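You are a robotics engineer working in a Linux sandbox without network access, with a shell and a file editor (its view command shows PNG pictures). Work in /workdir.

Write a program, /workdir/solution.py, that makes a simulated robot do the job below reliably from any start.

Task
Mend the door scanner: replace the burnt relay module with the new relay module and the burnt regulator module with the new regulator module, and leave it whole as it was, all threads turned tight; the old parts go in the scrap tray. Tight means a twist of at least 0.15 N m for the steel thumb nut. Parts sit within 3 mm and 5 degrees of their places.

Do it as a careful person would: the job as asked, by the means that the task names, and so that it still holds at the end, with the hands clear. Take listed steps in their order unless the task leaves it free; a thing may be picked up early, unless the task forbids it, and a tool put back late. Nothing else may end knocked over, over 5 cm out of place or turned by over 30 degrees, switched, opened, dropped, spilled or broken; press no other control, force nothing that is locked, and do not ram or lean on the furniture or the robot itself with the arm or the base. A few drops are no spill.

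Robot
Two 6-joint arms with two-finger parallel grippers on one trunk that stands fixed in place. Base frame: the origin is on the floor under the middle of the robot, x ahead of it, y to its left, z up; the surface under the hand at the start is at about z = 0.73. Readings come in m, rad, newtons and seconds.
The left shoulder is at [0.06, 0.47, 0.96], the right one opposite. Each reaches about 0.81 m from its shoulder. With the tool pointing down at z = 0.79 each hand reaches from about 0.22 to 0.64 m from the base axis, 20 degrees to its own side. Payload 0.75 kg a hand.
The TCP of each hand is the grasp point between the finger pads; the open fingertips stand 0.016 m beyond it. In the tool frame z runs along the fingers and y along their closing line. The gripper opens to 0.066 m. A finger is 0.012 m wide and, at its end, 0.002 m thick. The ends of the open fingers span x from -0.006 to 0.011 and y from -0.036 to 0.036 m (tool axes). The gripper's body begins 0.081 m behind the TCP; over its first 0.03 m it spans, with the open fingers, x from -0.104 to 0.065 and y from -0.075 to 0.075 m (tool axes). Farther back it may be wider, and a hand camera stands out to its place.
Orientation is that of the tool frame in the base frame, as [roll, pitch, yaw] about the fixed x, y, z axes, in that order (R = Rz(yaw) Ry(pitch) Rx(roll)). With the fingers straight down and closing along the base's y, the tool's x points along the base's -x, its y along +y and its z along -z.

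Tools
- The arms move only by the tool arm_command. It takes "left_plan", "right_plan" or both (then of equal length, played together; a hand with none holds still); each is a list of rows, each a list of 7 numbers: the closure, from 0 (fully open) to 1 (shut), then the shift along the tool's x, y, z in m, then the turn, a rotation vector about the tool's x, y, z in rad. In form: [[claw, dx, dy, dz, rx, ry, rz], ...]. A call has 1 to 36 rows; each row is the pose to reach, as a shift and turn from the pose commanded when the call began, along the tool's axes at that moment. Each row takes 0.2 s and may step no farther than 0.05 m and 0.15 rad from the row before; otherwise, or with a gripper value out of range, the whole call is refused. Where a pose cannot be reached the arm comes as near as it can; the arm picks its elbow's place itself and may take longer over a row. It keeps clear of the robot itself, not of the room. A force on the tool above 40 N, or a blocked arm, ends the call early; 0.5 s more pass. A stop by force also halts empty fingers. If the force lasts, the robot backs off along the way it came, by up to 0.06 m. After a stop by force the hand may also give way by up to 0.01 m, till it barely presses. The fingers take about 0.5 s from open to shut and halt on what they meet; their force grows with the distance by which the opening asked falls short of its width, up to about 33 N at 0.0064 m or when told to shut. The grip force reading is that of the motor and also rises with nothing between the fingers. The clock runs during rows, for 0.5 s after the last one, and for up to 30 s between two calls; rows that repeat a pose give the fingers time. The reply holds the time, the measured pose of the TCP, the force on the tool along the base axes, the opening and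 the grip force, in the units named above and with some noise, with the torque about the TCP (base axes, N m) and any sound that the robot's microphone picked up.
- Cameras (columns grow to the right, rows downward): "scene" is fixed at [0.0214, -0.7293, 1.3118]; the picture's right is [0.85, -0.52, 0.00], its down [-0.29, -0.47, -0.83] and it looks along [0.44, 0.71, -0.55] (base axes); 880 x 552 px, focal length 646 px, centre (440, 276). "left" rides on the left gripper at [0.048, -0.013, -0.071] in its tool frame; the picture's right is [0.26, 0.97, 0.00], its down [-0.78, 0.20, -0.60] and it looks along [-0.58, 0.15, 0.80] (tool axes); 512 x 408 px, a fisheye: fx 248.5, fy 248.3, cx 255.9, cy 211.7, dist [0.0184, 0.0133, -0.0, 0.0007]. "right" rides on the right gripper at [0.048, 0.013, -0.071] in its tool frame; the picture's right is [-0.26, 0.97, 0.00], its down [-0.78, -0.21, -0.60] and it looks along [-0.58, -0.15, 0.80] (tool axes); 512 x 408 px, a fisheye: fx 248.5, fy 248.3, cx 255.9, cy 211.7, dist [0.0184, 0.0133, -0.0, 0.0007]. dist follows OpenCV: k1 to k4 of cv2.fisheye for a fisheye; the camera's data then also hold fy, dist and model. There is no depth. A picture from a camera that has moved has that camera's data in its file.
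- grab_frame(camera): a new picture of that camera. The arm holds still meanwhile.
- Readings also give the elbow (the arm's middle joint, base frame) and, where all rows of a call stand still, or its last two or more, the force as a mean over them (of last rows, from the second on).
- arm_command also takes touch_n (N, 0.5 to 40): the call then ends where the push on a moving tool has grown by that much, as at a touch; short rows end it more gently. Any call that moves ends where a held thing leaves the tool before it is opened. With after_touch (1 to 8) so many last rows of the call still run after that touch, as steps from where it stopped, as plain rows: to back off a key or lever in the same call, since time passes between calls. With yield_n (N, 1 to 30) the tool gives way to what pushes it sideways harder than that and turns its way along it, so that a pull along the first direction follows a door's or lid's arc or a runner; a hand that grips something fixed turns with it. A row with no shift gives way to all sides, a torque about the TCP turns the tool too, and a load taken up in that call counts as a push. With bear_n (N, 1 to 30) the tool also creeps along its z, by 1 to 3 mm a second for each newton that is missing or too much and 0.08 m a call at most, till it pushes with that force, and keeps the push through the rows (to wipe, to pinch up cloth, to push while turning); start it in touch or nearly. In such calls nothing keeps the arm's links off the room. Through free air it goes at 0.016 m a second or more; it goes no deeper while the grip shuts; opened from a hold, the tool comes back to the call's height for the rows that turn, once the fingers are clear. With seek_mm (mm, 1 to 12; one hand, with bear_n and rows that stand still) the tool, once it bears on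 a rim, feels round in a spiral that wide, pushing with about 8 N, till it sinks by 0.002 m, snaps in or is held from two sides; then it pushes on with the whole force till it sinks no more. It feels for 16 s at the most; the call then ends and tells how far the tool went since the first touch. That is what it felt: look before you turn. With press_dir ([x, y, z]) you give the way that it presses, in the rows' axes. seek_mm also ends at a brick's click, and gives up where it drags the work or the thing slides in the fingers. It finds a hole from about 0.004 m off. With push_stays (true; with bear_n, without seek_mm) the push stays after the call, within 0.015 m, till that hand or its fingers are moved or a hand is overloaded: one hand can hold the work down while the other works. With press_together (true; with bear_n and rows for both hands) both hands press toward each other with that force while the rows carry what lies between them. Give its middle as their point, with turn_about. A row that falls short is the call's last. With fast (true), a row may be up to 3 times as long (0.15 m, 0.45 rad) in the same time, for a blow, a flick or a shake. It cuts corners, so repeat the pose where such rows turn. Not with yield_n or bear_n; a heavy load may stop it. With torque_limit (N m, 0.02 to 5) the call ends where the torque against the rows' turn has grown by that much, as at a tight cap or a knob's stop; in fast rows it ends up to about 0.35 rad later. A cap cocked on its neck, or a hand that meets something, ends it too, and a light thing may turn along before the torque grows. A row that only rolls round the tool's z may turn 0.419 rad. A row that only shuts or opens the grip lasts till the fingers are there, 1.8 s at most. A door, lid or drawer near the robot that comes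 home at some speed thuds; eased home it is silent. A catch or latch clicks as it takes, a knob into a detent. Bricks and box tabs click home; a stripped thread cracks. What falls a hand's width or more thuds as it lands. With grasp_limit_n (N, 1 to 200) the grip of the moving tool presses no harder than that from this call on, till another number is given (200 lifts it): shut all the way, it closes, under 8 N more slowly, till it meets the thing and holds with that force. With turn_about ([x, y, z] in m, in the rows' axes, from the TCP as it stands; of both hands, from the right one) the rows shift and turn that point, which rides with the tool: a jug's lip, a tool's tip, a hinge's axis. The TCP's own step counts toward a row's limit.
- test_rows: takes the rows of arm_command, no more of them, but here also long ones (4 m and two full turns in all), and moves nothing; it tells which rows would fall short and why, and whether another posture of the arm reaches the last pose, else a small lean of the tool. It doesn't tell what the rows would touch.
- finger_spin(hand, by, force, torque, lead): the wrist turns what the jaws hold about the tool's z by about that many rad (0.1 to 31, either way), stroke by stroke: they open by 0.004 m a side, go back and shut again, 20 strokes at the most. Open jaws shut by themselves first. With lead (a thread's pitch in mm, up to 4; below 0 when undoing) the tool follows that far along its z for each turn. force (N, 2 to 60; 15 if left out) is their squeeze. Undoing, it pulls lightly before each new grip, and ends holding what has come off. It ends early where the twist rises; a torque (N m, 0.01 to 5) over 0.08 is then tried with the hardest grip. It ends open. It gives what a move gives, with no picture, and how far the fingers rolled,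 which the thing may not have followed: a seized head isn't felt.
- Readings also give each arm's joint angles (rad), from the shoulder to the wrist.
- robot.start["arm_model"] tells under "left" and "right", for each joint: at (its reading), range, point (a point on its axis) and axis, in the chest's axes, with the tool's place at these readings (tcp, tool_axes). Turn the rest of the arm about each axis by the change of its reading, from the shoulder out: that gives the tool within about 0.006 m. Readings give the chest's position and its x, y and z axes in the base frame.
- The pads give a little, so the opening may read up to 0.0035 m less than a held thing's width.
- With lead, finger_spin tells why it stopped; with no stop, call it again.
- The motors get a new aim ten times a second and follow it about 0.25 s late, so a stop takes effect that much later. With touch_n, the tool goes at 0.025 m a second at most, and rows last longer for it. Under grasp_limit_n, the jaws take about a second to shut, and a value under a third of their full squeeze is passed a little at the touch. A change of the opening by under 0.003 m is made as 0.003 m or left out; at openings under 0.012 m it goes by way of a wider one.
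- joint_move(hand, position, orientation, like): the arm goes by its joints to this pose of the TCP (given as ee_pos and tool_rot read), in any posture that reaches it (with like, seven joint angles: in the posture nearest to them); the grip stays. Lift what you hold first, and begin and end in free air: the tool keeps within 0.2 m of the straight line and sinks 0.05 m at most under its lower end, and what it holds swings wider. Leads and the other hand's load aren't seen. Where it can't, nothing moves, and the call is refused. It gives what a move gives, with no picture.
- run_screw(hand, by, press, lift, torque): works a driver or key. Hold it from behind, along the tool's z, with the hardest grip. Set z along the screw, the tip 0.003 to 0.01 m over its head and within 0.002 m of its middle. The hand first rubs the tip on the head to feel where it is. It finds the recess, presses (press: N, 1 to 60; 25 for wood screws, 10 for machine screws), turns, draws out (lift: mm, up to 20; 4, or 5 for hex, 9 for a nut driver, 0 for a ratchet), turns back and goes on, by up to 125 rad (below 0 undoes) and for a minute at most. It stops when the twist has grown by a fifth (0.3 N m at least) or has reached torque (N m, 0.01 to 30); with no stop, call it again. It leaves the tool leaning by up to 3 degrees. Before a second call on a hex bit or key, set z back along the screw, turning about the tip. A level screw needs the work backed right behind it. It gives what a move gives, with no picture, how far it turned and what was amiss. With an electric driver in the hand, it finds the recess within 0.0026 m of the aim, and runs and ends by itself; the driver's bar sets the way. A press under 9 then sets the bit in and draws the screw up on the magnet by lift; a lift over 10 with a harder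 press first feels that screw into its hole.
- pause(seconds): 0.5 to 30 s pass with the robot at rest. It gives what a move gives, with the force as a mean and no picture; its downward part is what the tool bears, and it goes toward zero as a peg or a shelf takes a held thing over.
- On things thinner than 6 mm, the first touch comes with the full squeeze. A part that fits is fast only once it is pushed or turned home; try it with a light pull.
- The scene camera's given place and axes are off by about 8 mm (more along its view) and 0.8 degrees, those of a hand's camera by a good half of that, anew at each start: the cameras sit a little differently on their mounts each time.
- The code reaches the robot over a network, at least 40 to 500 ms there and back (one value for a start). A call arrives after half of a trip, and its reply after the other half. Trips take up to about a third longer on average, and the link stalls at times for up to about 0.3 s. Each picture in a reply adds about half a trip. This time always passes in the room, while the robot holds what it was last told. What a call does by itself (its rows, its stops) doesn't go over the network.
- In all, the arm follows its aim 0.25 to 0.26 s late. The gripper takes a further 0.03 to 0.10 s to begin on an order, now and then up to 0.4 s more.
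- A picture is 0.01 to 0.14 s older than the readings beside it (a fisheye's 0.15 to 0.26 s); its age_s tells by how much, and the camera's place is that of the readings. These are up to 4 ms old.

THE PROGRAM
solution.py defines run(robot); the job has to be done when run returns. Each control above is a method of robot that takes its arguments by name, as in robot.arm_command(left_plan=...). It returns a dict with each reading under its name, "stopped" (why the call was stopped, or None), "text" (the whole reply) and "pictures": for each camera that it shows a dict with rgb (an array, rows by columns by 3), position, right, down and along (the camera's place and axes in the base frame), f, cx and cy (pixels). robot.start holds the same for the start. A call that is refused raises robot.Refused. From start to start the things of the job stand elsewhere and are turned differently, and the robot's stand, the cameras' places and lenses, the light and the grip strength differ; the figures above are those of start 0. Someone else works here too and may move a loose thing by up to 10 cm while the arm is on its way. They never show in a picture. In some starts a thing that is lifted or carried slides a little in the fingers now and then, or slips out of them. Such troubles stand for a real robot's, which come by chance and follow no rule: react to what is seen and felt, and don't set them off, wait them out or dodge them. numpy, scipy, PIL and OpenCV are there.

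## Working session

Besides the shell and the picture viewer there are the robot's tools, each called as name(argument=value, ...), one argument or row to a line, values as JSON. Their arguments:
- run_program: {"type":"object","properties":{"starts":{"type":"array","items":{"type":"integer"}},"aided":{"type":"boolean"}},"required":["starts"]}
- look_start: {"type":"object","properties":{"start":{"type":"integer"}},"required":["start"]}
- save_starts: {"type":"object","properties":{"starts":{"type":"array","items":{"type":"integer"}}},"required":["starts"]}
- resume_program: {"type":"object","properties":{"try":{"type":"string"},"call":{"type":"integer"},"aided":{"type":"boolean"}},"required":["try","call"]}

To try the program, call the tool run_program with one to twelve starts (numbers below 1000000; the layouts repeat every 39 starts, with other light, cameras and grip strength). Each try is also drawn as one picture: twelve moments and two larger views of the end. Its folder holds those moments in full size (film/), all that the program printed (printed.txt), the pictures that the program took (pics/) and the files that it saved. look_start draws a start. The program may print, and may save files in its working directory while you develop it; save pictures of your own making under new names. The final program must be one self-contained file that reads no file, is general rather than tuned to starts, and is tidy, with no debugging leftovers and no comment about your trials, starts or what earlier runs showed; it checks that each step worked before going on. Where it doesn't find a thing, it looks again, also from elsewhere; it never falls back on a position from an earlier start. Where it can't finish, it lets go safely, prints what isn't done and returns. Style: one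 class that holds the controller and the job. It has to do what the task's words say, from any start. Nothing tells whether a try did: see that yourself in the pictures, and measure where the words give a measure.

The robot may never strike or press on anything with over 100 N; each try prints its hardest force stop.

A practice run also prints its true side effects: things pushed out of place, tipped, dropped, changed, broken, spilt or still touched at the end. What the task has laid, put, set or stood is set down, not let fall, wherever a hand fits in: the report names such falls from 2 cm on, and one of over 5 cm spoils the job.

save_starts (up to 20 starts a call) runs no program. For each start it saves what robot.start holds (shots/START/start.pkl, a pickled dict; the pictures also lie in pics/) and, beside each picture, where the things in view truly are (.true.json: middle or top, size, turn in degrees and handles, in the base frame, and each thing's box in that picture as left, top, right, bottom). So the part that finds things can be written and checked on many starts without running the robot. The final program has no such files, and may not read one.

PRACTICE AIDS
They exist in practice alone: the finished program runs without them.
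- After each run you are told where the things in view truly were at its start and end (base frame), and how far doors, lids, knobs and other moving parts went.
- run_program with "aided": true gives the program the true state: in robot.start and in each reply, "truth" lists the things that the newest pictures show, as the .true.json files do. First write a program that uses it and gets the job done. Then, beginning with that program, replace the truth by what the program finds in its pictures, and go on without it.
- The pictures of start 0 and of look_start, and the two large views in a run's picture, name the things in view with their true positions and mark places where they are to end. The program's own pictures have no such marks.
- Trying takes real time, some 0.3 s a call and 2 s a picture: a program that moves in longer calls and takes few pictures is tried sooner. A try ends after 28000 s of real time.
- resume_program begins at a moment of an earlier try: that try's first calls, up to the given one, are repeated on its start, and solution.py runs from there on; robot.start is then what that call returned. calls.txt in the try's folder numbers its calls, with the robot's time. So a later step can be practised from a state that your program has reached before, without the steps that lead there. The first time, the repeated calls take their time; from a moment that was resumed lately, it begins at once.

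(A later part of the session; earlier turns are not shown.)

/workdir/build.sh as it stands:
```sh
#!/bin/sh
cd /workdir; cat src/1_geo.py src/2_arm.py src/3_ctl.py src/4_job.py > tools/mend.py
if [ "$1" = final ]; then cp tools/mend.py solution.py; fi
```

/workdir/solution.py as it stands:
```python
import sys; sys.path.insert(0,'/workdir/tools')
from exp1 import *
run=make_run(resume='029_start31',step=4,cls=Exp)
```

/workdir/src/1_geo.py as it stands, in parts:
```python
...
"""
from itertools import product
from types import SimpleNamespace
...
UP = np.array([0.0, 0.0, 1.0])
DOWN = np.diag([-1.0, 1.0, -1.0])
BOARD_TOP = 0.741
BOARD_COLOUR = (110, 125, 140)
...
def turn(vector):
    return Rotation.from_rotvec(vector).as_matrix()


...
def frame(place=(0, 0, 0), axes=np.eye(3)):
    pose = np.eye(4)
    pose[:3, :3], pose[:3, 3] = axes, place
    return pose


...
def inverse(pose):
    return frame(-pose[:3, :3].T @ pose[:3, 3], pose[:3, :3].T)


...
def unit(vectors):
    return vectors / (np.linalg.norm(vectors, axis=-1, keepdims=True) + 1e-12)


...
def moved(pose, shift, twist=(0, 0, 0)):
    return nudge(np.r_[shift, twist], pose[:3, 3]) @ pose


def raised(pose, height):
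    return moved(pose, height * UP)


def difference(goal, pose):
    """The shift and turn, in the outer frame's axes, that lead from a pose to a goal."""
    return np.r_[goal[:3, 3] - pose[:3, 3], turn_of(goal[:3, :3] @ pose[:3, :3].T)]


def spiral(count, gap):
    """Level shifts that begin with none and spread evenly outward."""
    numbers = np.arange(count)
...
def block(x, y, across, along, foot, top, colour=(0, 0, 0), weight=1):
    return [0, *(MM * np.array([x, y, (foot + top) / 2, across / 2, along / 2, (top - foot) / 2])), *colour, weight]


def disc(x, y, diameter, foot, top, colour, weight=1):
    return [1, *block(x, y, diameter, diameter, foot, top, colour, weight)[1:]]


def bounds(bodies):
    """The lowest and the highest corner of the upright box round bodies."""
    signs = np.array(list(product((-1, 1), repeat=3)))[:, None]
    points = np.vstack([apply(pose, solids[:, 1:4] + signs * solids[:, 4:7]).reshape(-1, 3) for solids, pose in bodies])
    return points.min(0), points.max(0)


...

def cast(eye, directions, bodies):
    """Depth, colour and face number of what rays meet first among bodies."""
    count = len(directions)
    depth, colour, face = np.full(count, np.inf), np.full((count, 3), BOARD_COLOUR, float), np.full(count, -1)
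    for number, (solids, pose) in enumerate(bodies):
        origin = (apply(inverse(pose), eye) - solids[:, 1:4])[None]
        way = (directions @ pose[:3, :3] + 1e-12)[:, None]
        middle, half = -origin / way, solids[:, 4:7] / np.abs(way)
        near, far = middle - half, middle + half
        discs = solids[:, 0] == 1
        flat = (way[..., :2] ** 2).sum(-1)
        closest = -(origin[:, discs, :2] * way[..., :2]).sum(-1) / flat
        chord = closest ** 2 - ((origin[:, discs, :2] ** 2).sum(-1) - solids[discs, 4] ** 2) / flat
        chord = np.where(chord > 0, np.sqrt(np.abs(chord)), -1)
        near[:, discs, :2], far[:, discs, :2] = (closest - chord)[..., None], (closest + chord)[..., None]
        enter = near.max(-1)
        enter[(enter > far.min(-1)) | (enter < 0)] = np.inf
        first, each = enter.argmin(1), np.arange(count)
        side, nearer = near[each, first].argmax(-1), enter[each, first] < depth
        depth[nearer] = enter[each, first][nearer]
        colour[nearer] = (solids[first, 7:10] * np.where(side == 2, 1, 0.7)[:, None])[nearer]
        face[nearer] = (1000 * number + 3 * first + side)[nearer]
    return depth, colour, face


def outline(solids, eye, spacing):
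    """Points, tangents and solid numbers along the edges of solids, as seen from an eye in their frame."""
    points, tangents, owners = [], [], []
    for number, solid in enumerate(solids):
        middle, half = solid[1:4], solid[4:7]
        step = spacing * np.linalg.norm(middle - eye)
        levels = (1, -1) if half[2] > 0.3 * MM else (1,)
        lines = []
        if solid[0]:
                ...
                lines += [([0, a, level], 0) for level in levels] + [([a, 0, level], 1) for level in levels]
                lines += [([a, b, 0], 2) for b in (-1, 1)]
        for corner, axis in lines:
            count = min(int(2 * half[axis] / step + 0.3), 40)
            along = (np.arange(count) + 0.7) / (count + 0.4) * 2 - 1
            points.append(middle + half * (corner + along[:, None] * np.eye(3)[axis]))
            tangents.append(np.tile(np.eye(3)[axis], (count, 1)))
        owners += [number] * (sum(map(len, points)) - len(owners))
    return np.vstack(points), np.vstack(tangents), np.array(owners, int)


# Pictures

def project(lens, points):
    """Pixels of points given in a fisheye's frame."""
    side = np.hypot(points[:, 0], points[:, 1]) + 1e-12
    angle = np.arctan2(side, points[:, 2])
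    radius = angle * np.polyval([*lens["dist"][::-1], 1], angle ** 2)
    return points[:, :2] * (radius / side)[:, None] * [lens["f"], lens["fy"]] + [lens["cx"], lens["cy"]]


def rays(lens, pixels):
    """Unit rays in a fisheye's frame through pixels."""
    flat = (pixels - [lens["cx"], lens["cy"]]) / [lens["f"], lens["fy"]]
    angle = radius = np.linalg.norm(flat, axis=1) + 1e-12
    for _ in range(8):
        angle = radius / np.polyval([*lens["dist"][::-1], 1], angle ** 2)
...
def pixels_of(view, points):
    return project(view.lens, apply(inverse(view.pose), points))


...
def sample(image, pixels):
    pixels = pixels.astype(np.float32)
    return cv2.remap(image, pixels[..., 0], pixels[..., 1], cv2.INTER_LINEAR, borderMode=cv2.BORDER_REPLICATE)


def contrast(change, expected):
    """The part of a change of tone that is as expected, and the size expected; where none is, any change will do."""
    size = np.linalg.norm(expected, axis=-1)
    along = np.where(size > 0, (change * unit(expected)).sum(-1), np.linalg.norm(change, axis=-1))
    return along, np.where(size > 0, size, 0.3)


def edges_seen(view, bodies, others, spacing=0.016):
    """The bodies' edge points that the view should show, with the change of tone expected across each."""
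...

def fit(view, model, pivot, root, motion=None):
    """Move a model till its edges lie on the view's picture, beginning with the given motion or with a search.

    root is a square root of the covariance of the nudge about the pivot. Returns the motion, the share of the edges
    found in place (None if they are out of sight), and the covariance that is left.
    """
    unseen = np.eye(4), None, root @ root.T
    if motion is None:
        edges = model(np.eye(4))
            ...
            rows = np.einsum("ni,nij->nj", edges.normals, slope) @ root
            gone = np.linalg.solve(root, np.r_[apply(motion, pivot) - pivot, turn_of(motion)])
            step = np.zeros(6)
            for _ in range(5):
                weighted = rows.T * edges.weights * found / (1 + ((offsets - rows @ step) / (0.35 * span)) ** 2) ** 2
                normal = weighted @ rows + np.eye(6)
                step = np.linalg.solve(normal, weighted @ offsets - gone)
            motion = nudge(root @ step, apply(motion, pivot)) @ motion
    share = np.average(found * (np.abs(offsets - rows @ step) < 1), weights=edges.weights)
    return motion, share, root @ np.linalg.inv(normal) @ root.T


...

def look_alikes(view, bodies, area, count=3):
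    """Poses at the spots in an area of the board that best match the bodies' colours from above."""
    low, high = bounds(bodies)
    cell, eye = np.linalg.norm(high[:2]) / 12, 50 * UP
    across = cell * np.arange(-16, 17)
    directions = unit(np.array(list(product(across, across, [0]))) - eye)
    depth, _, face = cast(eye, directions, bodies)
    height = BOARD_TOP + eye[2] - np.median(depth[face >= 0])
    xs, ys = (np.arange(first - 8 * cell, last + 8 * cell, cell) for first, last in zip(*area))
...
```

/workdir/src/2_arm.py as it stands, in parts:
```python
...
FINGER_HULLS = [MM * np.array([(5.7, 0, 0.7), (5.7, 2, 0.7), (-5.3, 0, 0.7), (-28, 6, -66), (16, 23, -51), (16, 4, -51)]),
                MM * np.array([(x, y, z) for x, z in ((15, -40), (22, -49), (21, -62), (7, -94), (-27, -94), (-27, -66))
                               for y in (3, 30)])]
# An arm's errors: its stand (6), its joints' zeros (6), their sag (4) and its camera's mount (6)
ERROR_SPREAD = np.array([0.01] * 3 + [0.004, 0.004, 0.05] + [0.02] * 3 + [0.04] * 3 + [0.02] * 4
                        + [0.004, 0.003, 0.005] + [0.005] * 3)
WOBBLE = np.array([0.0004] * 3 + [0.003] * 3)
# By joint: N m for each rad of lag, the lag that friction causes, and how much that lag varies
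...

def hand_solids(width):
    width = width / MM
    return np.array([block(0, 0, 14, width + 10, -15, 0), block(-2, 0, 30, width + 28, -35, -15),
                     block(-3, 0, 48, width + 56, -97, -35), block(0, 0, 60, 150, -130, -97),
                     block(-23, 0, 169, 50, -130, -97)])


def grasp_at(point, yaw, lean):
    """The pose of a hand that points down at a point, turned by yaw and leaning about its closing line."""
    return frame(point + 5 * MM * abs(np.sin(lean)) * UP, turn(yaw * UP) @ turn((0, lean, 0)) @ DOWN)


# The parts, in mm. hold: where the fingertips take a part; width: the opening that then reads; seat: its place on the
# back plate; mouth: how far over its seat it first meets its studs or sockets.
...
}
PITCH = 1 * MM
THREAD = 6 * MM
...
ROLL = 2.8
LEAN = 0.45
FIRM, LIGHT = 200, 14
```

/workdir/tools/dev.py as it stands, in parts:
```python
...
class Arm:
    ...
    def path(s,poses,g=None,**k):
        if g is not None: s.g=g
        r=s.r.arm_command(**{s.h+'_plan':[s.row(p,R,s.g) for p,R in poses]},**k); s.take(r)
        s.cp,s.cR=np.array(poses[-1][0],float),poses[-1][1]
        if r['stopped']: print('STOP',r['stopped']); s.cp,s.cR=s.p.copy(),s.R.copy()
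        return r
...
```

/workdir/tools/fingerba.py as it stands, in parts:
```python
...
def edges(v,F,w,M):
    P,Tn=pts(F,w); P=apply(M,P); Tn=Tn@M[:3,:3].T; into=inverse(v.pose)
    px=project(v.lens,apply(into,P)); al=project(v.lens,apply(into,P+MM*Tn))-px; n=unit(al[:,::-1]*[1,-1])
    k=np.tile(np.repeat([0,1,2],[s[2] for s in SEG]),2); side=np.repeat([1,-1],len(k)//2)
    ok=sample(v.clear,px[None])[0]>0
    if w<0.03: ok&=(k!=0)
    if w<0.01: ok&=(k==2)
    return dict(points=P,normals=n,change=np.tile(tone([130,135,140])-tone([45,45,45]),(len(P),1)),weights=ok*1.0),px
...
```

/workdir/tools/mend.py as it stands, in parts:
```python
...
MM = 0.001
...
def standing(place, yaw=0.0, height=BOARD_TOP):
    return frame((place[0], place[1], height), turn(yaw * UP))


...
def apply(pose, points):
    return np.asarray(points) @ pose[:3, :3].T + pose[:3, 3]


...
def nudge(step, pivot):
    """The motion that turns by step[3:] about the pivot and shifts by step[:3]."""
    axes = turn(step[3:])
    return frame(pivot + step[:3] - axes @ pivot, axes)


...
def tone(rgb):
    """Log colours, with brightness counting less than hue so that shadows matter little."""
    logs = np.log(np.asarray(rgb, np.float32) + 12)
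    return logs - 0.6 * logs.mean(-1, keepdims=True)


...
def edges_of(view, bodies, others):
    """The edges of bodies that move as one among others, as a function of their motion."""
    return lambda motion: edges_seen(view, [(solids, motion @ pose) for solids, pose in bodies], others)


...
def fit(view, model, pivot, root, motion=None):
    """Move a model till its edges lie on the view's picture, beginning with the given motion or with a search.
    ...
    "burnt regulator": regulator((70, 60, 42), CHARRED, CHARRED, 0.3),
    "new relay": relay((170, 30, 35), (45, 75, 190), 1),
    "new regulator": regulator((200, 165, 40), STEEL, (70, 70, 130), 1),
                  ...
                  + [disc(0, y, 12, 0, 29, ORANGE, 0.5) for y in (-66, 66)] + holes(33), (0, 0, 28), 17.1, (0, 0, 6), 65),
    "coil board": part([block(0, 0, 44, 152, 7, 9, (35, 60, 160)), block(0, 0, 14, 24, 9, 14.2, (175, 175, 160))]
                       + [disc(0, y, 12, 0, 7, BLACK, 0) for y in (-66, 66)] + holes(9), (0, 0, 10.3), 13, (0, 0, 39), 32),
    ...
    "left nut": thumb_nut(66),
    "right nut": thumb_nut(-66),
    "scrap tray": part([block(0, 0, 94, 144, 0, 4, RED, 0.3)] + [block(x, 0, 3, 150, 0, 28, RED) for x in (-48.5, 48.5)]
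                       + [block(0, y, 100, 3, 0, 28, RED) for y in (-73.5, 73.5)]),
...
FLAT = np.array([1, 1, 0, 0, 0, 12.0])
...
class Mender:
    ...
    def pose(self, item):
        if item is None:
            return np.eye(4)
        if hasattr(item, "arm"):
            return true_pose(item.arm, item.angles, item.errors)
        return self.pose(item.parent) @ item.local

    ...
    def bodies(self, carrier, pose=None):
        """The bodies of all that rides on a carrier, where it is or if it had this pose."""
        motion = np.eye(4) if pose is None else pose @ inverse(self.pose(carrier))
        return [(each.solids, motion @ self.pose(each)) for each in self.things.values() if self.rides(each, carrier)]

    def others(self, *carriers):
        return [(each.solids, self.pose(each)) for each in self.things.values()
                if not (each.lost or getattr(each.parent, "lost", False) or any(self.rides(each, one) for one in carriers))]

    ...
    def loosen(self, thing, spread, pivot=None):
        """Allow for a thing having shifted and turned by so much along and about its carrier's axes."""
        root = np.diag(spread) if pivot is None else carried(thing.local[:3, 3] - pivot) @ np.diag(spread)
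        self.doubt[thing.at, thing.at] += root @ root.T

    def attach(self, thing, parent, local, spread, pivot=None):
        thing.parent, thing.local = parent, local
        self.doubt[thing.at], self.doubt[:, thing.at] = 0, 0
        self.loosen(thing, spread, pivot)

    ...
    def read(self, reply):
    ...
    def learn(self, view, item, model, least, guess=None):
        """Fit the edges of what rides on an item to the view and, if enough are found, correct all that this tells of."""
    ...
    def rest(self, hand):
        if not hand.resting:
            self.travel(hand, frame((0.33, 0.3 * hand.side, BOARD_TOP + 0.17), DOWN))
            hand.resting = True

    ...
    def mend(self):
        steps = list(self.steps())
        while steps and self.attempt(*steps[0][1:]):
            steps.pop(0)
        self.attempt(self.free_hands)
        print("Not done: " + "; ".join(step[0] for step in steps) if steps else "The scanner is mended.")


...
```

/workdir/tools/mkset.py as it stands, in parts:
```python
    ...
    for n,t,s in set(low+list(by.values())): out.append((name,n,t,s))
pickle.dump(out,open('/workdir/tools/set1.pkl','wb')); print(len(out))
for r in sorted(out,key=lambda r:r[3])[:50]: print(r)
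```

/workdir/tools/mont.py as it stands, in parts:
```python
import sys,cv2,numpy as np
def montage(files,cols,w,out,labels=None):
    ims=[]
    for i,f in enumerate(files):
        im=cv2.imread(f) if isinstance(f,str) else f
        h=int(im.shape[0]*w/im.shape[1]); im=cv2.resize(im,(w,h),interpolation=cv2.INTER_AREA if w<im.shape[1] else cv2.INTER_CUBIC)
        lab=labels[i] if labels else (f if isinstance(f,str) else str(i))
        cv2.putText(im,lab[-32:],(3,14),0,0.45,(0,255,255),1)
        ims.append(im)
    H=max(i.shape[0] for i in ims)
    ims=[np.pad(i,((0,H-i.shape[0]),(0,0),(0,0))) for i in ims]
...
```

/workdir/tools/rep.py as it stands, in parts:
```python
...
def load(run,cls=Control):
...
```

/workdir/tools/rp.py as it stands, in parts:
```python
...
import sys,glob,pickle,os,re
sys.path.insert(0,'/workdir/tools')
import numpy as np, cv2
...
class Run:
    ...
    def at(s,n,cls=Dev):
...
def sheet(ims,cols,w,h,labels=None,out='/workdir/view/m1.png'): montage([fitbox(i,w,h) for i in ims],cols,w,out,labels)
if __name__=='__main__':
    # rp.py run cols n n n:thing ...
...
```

View /workdir/view/m1.png

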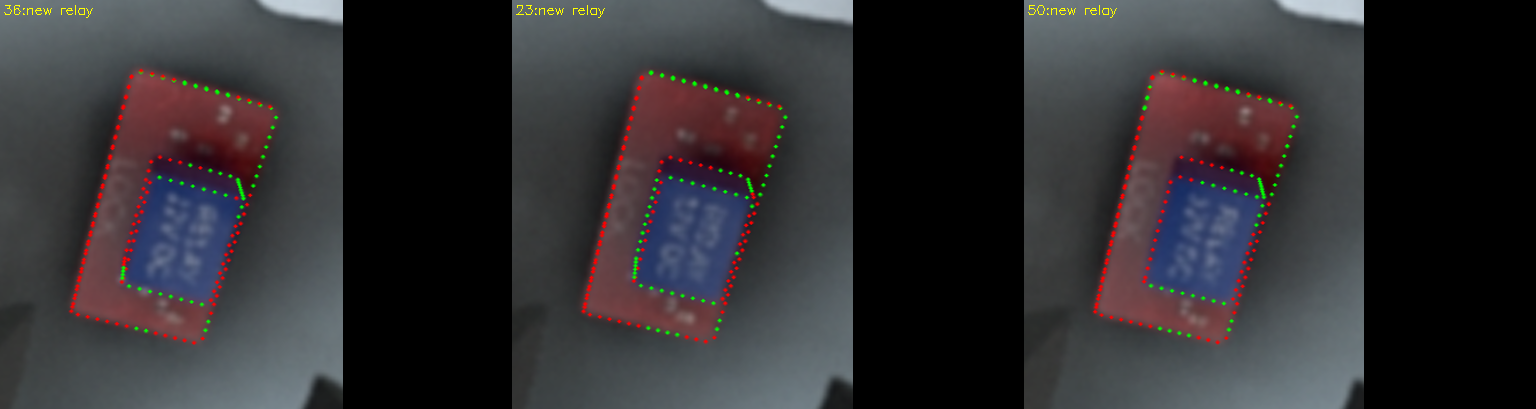

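View /workdir/view/m2.png

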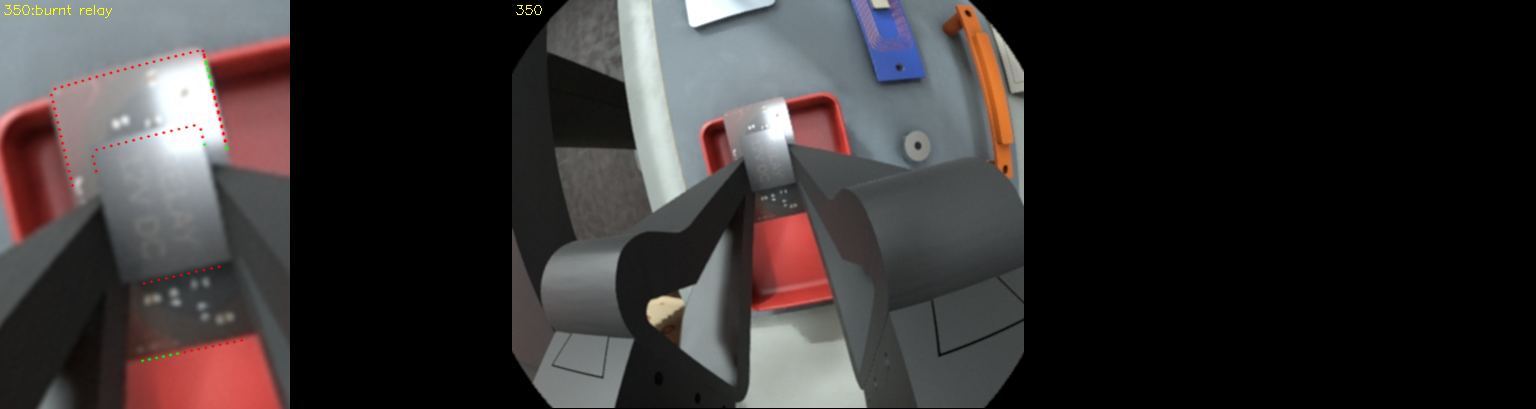

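```bash
cd /workdir && cat > tools/mkset2.py <<'E'
import sys; sys.path.insert(0,'/workdir/tools')
from rp import *
import io,contextlib,itertools
rows=pickle.load(open('/workdir/tools/set1.pkl','rb'))
rows=[r for r in rows if r[:3] not in [('029_start28',289,'scanner'),('027_start7',287,'right nut')] and not (r[0]=='027_start7' and r[1]>145) and not (r[0]=='028_start24' and 'nut' in r[2] and r[1]>200)]
rows+=[('029_start25',n,'new relay',0) for n in (12,24,31)]+[('029_start28',30,'new relay',0)]
out=[]
for name,g in itertools.groupby(sorted(rows),key=lambda r:r[0]):
    R=Run(name)
    for _,n,t,s in g:
        if n not in R.snaps: continue
        M,v=R.at(n,Mender); th=M.things[t]
        if s==0:
            p={12:(278.5,157,134.9),24:(275.7,190.6,133),31:(266.4,177.2,132.5),30:(343.8,48.9,-98.6)}[n]
            M.attach(th,None,standing(np.array(p[:2])*MM,np.radians(p[2])),np.zeros(6)); th.lost=False
        if th.lost: continue
        M.loosen(th,0.001*FLAT)
        M.learn(v,th,edges_of(v,M.bodies(th),M.others(th)),0.1)
        lens={k:x for k,x in v.lens.items() if k!='rgb'}
        out.append(dict(run=name,n=n,thing=t,file=R.files[n],lens=lens,clear=np.packbits(v.clear),pose=v.pose,bodies=M.bodies(th),others=M.others(th),at=M.pose(th),held=hasattr(th.parent,'arm')))
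pickle.dump(out,open('/workdir/tools/set2.pkl','wb')); print(len(out))
E
time python3 tools/mkset2.py
cat > tools/evalshare.py <<'E'
import sys; sys.path.insert(0,'/workdir/tools')
import pickle,cv2,numpy as np,collections
import mend
from mend import *
def view(s):
    rgb=cv2.imread(s['file'])[:,:,::-1].astype(np.float32)
    return SimpleNamespace(rgb=rgb,tones=tone(rgb),lens=s['lens'],clear=np.unpackbits(s['clear']).reshape(rgb.shape[:2]),pose=s['pose'])
S=pickle.load(open('/workdir/tools/set2.pkl','rb'))
def evaluate(part=0,parts=1):
    res=[]
    for i,s in list(enumerate(S))[part::parts]:
        rng=np.random.default_rng(i); v=view(s); piv=s['at'][:3,3]
        def share(m,sp):
            b=[(x,m@p) for x,p in s['bodies']]
            return mend.fit(v,mend.edges_of(v,b,s['others']),apply(m,piv),np.diag(sp))[1]
        res.append((i,'pos',share(np.eye(4),[.001,.001,.0006,.004,.004,.012])))
        if not s['held']:
            a=rng.uniform(0,7); d=rng.uniform(.05,.1)
            res.append((i,'neg',share(nudge(np.r_[d*np.cos(a),d*np.sin(a),0,0,0,rng.uniform(-.5,.5)],piv),[.006,.006,.001,.004,.004,.072])))
            if s['thing'] in('cover','clamp','coil board','scrap tray','scanner'):
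                res.append((i,'long',share(nudge(np.r_[s['at'][:3,1]*rng.choice([-1,1])*rng.uniform(.035,.1),0,0,0],piv),[.006,.006,.001,.004,.004,.072])))
    return res
def report(res):
    by=collections.defaultdict(list)
    for i,k,x in res:
        if x is not None: by[S[i]['thing'].replace('left ','').replace('right ','')+(' held' if S[i]['held'] else ''),k].append(x)
    for t in sorted({t for t,k in by}):
        print(f"{t:22}",*(f"{k}({len(by[t,k])}) "+' '.join(f'{x:.2f}' for x in (sorted(by[t,k])[:3]+[np.median(by[t,k])] if k=='pos' else sorted(by[t,k])[-3:]))+' |' for k in('pos','neg','long') if by[t,k]))
if __name__=='__main__':
    from multiprocessing import Pool
    cv2.setNumThreads(1)
    res=sum(Pool(2).starmap(evaluate,[(0,2),(1,2)]),[]); report(res); pickle.dump(res,open('/tmp/res.pkl','wb'))
E
export OMP_NUM_THREADS=1; time python3 tools/evalshare.py
```

```text
396
burnt regulator held   pos(24) 0.44 0.44 0.47 0.56 |
burnt relay held       pos(24) 0.17 0.24 0.26 0.37 |
clamp                  pos(12) 0.45 0.53 0.57 0.66 | neg(12) 0.09 0.29 0.36 | long(12) 0.36 0.38 0.50 |
clamp held             pos(39) 0.31 0.37 0.37 0.51 |
coil board             pos(7) 0.42 0.43 0.64 0.68 | neg(7) 0.02 0.03 0.05 | long(7) 0.18 0.23 0.30 |
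coil board held        pos(23) 0.55 0.62 0.62 0.73 |
cover                  pos(6) 0.85 0.88 0.89 0.90 | neg(6) 0.22 0.24 0.33 | long(6) 0.51 0.54 0.54 |
cover held             pos(22) 0.67 0.69 0.71 0.79 |
new regulator          pos(11) 0.72 0.80 0.80 0.87 | neg(11) 0.04 0.06 0.14 |
new regulator held     pos(17) 0.48 0.51 0.52 0.56 |
new relay              pos(29) 0.20 0.35 0.35 0.50 | neg(25) 0.04 0.04 0.06 |
new relay held         pos(13) 0.53 0.57 0.66 0.84 |
nut                    pos(33) 0.74 0.74 0.77 0.83 | neg(13) 0.10 0.21 0.22 |
nut held               pos(41) 0.39 0.41 0.53 0.85 |
scanner                pos(73) 0.02 0.24 0.36 0.54 | neg(73) 0.31 0.33 0.42 | long(73) 0.66 0.67 0.72 |
scrap tray             pos(21) 0.46 0.48 0.49 0.61 | neg(21) 0.20 0.28 0.29 | long(21) 0.37 0.38 0.39 |
real	1m1.053s
user	1m41.486s
sys	0m1.308s

real	0m53.725s
user	1m42.325s
sys	0m2.223s
```

```bash
cd /workdir && python3 - <<'E'
import re
p='src/1_geo.py'; s=open(p).read()
s=s.replace('''    """The part of a change of tone that is as expected, and the size expected; where none is, any change will do."""
    size = np.linalg.norm(expected, axis=-1)
    along = np.where(size > 0, (change * unit(expected)).sum(-1), np.linalg.norm(change, axis=-1))
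    return along, np.where(size > 0, size, 0.3)
''','''    """The part of a change of tone that is as expected, and the size expected; where none is, any change will do."""
    size, grey = np.linalg.norm(expected, axis=-1), expected.mean(-1, keepdims=True)
    hue = expected - grey
    way = unit(hue + grey * np.minimum(grey ** 2 / ((hue ** 2).mean(-1, keepdims=True) + 1e-9), 1))
    along = np.where(size > 0, (change * way).sum(-1), np.linalg.norm(change, axis=-1))
    return along, np.where(size > 0, np.minimum(size, 0.7), 0.3)
''')
s=s.replace('''    share = np.average(found * (np.abs(offsets - rows @ step) < 1), weights=edges.weights)
    return motion, share, root @ np.linalg.inv(normal) @ root.T
''','''    return motion, share_of(edges, found * (np.abs(offsets - rows @ step) < 1)), root @ np.linalg.inv(normal) @ root.T
''')
s=s.replace('''def fit(view''','''def share_of(edges, found):
    """The share of edges found, in which the few short ones that fix a long thing's place count as much as the rest."""
    moments = [(edges.normals.T * weights) @ edges.normals + 0.03 * weights.sum() * np.eye(2)
               for weights in (edges.weights * found, edges.weights)]
    return np.sqrt(np.linalg.det(moments[0]) / np.linalg.det(moments[1]))


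def fit(view''')
open(p,'w').write(s)
E
./build.sh; export OMP_NUM_THREADS=1; time python3 tools/evalshare.py
```

```text
burnt regulator held   pos(24) 0.50 0.53 0.56 0.65 |
burnt relay held       pos(24) 0.24 0.29 0.34 0.48 |
clamp                  pos(12) 0.60 0.73 0.73 0.80 | neg(12) 0.07 0.15 0.25 | long(12) 0.25 0.27 0.30 |
clamp held             pos(39) 0.36 0.40 0.48 0.68 |
coil board             pos(7) 0.53 0.54 0.77 0.78 | neg(7) 0.01 0.02 0.08 | long(7) 0.20 0.22 0.23 |
coil board held        pos(23) 0.64 0.67 0.69 0.75 |
cover                  pos(6) 0.83 0.86 0.89 0.89 | neg(6) 0.14 0.15 0.16 | long(6) 0.33 0.35 0.48 |
cover held             pos(22) 0.73 0.74 0.75 0.83 |
new regulator          pos(11) 0.88 0.89 0.89 0.95 | neg(11) 0.02 0.04 0.11 |
new regulator held     pos(17) 0.64 0.65 0.68 0.75 |
new relay              pos(29) 0.46 0.66 0.67 0.90 | neg(24) 0.04 0.07 0.08 |
new relay held         pos(13) 0.84 0.85 0.90 0.94 |
nut                    pos(33) 0.74 0.74 0.77 0.83 | neg(13) 0.10 0.14 0.20 |
nut held               pos(41) 0.38 0.40 0.53 0.85 |
scanner                pos(73) 0.01 0.16 0.32 0.69 | neg(73) 0.25 0.27 0.45 | long(73) 0.58 0.65 0.67 |
scrap tray             pos(21) 0.60 0.62 0.63 0.68 | neg(21) 0.20 0.20 0.21 | long(21) 0.21 0.25 0.26 |
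real	0m52.358s
user	1m39.397s
sys	0m1.351s
```

```bash
cd /workdir && python3 - <<'E'
p='src/1_geo.py'; s=open(p).read()
def rep(a,b):
    global s
    assert s.count(a)==1,(s.count(a),a)
    s=s.replace(a,b)
rep('from itertools import product','from itertools import combinations, product')
rep('''def raised(pose, height):
    return moved(pose, height * UP)
''','''def raised(pose, height):
    return moved(pose, height * UP)


def backed(pose, distance):
    return pose @ frame(-distance * UP)


def tilt_of(pose):
    return np.arccos(np.clip(pose[2, 2], -1, 1))
''')
a=s.index('def cast(eye'); b=s.index('def outline(')
s=s[:a]+'''def crossings(solids, pose, origins, directions):
    """How far rays go till they enter, and till they leave, the extent of each solid along each of its axes."""
    origin = apply(inverse(pose), origins)[:, None] - solids[:, 1:4]
    way = (directions @ pose[:3, :3] + 1e-12)[:, None]
    middle, half = -origin / way, solids[:, 4:7] / np.abs(way)
    near, far = middle - half, middle + half
    discs = solids[:, 0] == 1
    flat = (way[..., :2] ** 2).sum(-1)
    closest = -(origin[:, discs, :2] * way[..., :2]).sum(-1) / flat
    chord = closest ** 2 - ((origin[:, discs, :2] ** 2).sum(-1) - solids[discs, 4] ** 2) / flat
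    chord = np.where(chord > 0, np.sqrt(np.abs(chord)), -np.inf)
    near[:, discs, :2], far[:, discs, :2] = (closest - chord)[..., None], (closest + chord)[..., None]
    return near, far


def cast(eye, directions, bodies):
    """Depth, colour and face number of what rays meet first among bodies."""
    count = len(directions)
    depth, colour, face = np.full(count, np.inf), np.full((count, 3), BOARD_COLOUR, float), np.full(count, -1)
    for number, (solids, pose) in enumerate(bodies):
        near, far = crossings(solids, pose, eye[None], directions)
        enter = near.max(-1)
        enter[(enter > far.min(-1)) | (enter < 0)] = np.inf
        first, each = enter.argmin(1), np.arange(count)
        side, nearer = near[each, first].argmax(-1), enter[each, first] < depth
        depth[nearer] = enter[each, first][nearer]
        colour[nearer] = (solids[first, 7:10] * np.where(np.abs(pose[2, side]) > 0.7, 1, 0.7)[:, None])[nearer]
        face[nearer] = (1000 * number + 3 * first + side)[nearer]
    return depth, colour, face


def overlap(points, way, bodies, margin=0.0):
    """How far points must go this way to be past all bodies by a margin."""
    most = -np.inf
    for solids, pose in bodies:
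        near, far = crossings(solids + margin * np.isin(np.arange(11), (4, 5, 6)), pose, points, way[None])
        most = far.min(-1)[far.min(-1) > near.max(-1)].max(initial=most)
    return most


'''+s[b:]
rep('''    return np.vstack(points), np.vstack(tangents), np.array(owners, int)
''','''    return np.vstack(points), np.vstack(tangents), np.array(owners, int)


def skeleton(bodies):
    """Points along all edges of bodies."""
    return np.vstack([apply(pose, outline(solids, 10 * UP, 0.0008)[0]) for solids, pose in bodies] + [np.zeros((0, 3))])


def struts(corners, count):
    """Points along the lines between all corners of a convex shape."""
    return np.vstack([np.linspace(first, last, count) for first, last in combinations(corners, 2)])


def lying(solids, tilt):
    """The pose in which solids, tilted by this rotation vector, rest on the origin."""
    points = skeleton([(solids, frame(axes=turn(tilt)))])
    return frame(-np.r_[(points.min(0) + points.max(0))[:2] / 2, points[:, 2].min()], turn(tilt))
''')
a=s.index('def look_alikes(')
s=s[:a]+'''def grain(tones):
    """How clearly and in which direction tones change, whichever side is the brighter."""
    rows, columns = np.gradient(tones, axis=(0, 1))
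    doubled = ((rows + 1j * columns) ** 2).sum(2)
    return np.dstack([doubled.real, doubled.imag]) / (np.abs(doubled)[..., None] + 0.001)


def correlate(image, pattern):
    return sum(cv2.filter2D(image[..., k], -1, pattern[..., k]) for k in range(image.shape[2]))


def look_alikes(view, bodies, area, level, count):
    """Scores and poses of the spots in an area, this far over the board, that look most like the bodies from above."""
    cell, eye = np.linalg.norm(bounds(bodies)[1][:2]) / 12, 50 * UP
    across = cell * np.arange(-16, 17)
    directions = unit(np.array(list(product(across, across, [0]))) - eye)
    depth, _, face = cast(eye, directions, bodies)
    height = BOARD_TOP + level + eye[2] - np.median(depth[face >= 0])
    xs, ys = (np.arange(first - 8 * cell, last + 8 * cell, cell) for first, last in zip(*area))
    grid = np.stack(np.meshgrid(xs, ys, [height], indexing="ij"), -1)[:, :, 0]
    pixels = pixels_of(view, grid.reshape(-1, 3)).reshape(len(xs), len(ys), 2)
    clear = sample(view.clear, pixels) > 0
    if not clear.any():
        return []
    tones = sample(cv2.GaussianBlur(view.tones, (0, 0), 0.3 * view.lens["f"] * cell / (view.pose[2, 3] - height)), pixels)
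    lines = grain(tones) * clear[..., None]
    tones = (tones - np.median(tones[clear], axis=0)) * clear[..., None]
    yaws, scores = np.arange(24) * np.pi / 12, []
    for yaw in yaws:
        _, colour, face = cast(eye, directions @ turn(yaw * UP), bodies)
        support = cv2.dilate((face >= 0).reshape(33, 33).astype(np.float32), np.ones((7, 7)))
        support /= support.sum()
        pattern = cv2.GaussianBlur(tone(colour).reshape(33, 33, 3), (0, 0), 0.6)
        drawing = grain(pattern)
        pattern -= np.tensordot(support, pattern)
        own = np.tensordot(support, pattern ** 2).sum()
        seen = cv2.filter2D((tones ** 2).sum(2), -1, support) - (cv2.filter2D(tones, -1, support) ** 2).sum(2)
        scores.append(correlate(tones, support[..., None] * pattern) / np.sqrt(own * (seen + 0.2 * own))
                      + correlate(lines, drawing) / np.linalg.norm(drawing, axis=2).sum())
    best, found = np.max(scores, 0) * clear, []
    while len(found) < count and best.max() > 0.3:
        spot = np.unravel_index(best.argmax(), best.shape)
        yaw = yaws[np.argmax([score[spot] for score in scores])]
        found.append((best[spot], standing(grid[spot], yaw, BOARD_TOP + level)))
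        best[np.linalg.norm(grid - grid[spot], axis=2) < 8 * cell] = 0
    return found
'''
open(p,'w').write(s)

p='src/2_arm.py'; s=open(p).read()
rep('''                               for y in (3, 30)])]
''','''                               for y in (3, 30)])]
# The fronts of the gripper's rail, of the box that stands out on one side and of the camera on the other
BODY_FACES = [MM * np.array(list(product(xs, (-y, y), [z])))
              for xs, y, z in (((-32, 32), 75, -95), ((-105, -32), 25, -105), ((25, 62), 35, -69))]
''')
a=s.index('def hand_solids('); b=s.index('def grasp_at(')
s=s[:a]+'''def hand_points(*widths):
    """Points all over the hand, with its fingers at each of these widths."""
    finger = np.vstack([struts(FINGER_HULLS[0], 13), struts(FINGER_HULLS[1][::2] + [0, 0.027, 0], 3)])
    return np.vstack([(finger + [0, width / 2, 0]) * [1, side, 1] for width, side in product(widths, (1, -1))]
                     + [struts(face, 12) for face in BODY_FACES])


'''+s[b:]
a=s.index('# The parts, in mm.'); b=s.index('PITCH = 1 * MM')
s=s[:a]+'''# The parts, in mm. pinches: the pairs of faces by which the fingers can take a part, the usual one first; seat: its
# place on the back plate; mouth: how far over its seat it first meets its studs or sockets; keyed: its ends differ.

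def part(solids, pinches=(), seat=(0, 0, 0), mouth=0, weight=0, keyed=False):
    return dict(solids=np.array(solids, float), pinches=pinches, seat=frame(MM * np.array(seat)), mouth=MM * mouth,
                weight=weight, keyed=keyed)


def pinch(middle, width, twist):
    return SimpleNamespace(pose=frame(MM * np.array(middle), turn(twist) @ DOWN), width=MM * width)


ACROSS, ALONG, EDGEWAYS = (0, 0, np.pi / 2), (0, 0, 0), (np.pi / 2, 0, 0)


def module(solids, top, across, along, y):
    return part(solids, [top, pinch((0, 0, 8.8), along, ALONG), pinch((0, 0, 8.8), across, ACROSS)], (0, y, 10), 7.8, keyed=True)


def relay(board, cube, weight):
    return module([block(0, 0, 26, 48, 8, 9.6, board, weight), block(2, 0, 15.6, 20, 9.6, 23.8, cube, weight),
                   block(0, 18.5, 8.1, 5.6, 0, 8, BLACK, weight), block(0, -18.5, 13.2, 5.6, 0, 8, BLACK, weight)],
                  pinch((2, 0, 18), 15.6, ACROSS), 26, 48, 28)


def regulator(board, sink, can, weight):
    return module([block(0, 0, 24, 42, 8, 9.6, board, weight), block(2, 3, 15, 18, 9.6, 24, sink, -0.3 * weight),
                   disc(3.1, -13, 7.5, 9.6, 20.5, can, 0.5 * weight), block(0, 15.5, 15.7, 5.6, 0, 8, BLACK, weight),
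                   block(0, -15.5, 5.6, 5.6, 0, 8, BLACK, weight)], pinch((2, 3, 18), 15, ACROSS), 24, 42, -29)


def holes(top):
    return [disc(0, y, 7, top, top + 0.1, (40, 40, 40), 2) for y in (-66, 66)]


def thumb_nut(y):
    return part([disc(0, 0, 23.3, 4.3, 14, STEEL, -0.5), disc(0, 0, 12, 0, 4.3, STEEL, -0.3)]
                + [disc(0, 0, 6.45, z, z + 0.1, (60, 60, 60), 2) for z in (14, -0.1)],
                [pinch((0, 0, 9), 22.8, yaw * UP) for yaw in np.arange(4) * np.pi / 4], (0, y, 60), 11)


BLACK, CHARRED, STEEL, RED, ORANGE = (25, 25, 25), (45, 42, 42), (150, 150, 155), (190, 45, 45), (220, 110, 30)
SOCKETS = ((46.5, 12.3), (9.5, 17), (-13.5, 19.9), (-44.5, 9.5))
PARTS = {
    "scanner": part([block(0, 0, 76, 196, 0, 6, (160, 170, 190)), block(0, 0, 46, 114, 6, 9.6, (20, 100, 60))]
                    + [disc(0, y, 5.2, 6, 71, STEEL, -0.3) for y in (-66, 66)]
                    + [block(0, y, across, 9, 9.6, 17.5, (45, 45, 48)) for y, across in SOCKETS],
                    [pinch((0, 0, 43), 58, ACROSS)], weight=6.4),
    "burnt relay": relay((70, 45, 42), CHARRED, 0.3),
    "burnt regulator": regulator((70, 60, 42), CHARRED, CHARRED, 0.3),
    "new relay": relay((170, 30, 35), (45, 75, 190), 1),
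    "new regulator": regulator((200, 165, 40), STEEL, (70, 70, 130), 1),
    "clamp": part([block(0, 0, 18, 148, 29, 33, ORANGE), block(0, 0, 15, 90, 33, 39, ORANGE, 0.5)]
                  + [disc(0, y, 12, 0, 29, ORANGE, 0.5) for y in (-66, 66)] + holes(33),
                  [pinch((0, 0, 33), 18, ACROSS)] + [pinch((0, y, 9), 12, ALONG) for y in (-66, 66)], (0, 0, 6), 65),
    "coil board": part([block(0, 0, 44, 152, 7, 9, (35, 60, 160)), block(0, 0, 14, 24, 9, 14.2, (175, 175, 160))]
                       + [disc(0, y, 12, 0, 7, BLACK, 0) for y in (-66, 66)] + holes(9),
                       [pinch((0, 0, 13.5), 14, ACROSS), pinch((0, 0, 13.5), 24, ALONG), pinch((0, 0, 8), 44, ACROSS)]
                       + [pinch((0, y, 2), 12, ALONG) for y in (-66, 66)], (0, 0, 39), 32),
    "cover": part([block(0, 0, 58, 170, 0, 54, (215, 215, 205)), block(0, 0, 44, 90, 54, 54.1, (35, 60, 100))] + holes(54),
                  [pinch((0, 0, 44), 58, ACROSS), pinch((0, 0, 27), 54, EDGEWAYS)], (0, 0, 6), 13.7),
    "left nut": thumb_nut(66),
    "right nut": thumb_nut(-66),
    "scrap tray": part([block(0, 0, 94, 144, 0, 4, RED, 0.3)] + [block(x, 0, 3, 150, 0, 28, RED) for x in (-48.5, 48.5)]
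                       + [block(0, y, 100, 3, 0, 28, RED) for y in (-73.5, 73.5)]),
}
# The board round the scanner's place with the table under it, and the leaflet that leans behind it
SURROUNDINGS = [(np.array([block(-12, 0, 325, 800, -11, 0), block(0, 0, 2000, 2000, -200, -11)]), np.eye(4)),
                (np.array([block(0, 0, 20, 600, 0, 330)]), frame((0.165, 0, -0.011), turn((0, 0.61, 0))))]
'''+s[b:]
rep('''LEAN = 0.45
''','''LEAN = 0.48
DEPTH = 0.005
CROWDED = 10
# How a fallen part may lie, the likeliest ways first, and how high over the board
RESTS = [(0, 0, 0), (0, 1.65, 0), (0, np.pi, 0), (0, 0.8, 0), (0, 2.4, 0), (0.5, 0, 0), (1.3, 0, 0), (2.4, 0, 0)]
LEVELS = [0, 0.03, 0.06]
''')
open(p,'w').write(s)
E
```

```text
(no output)
```

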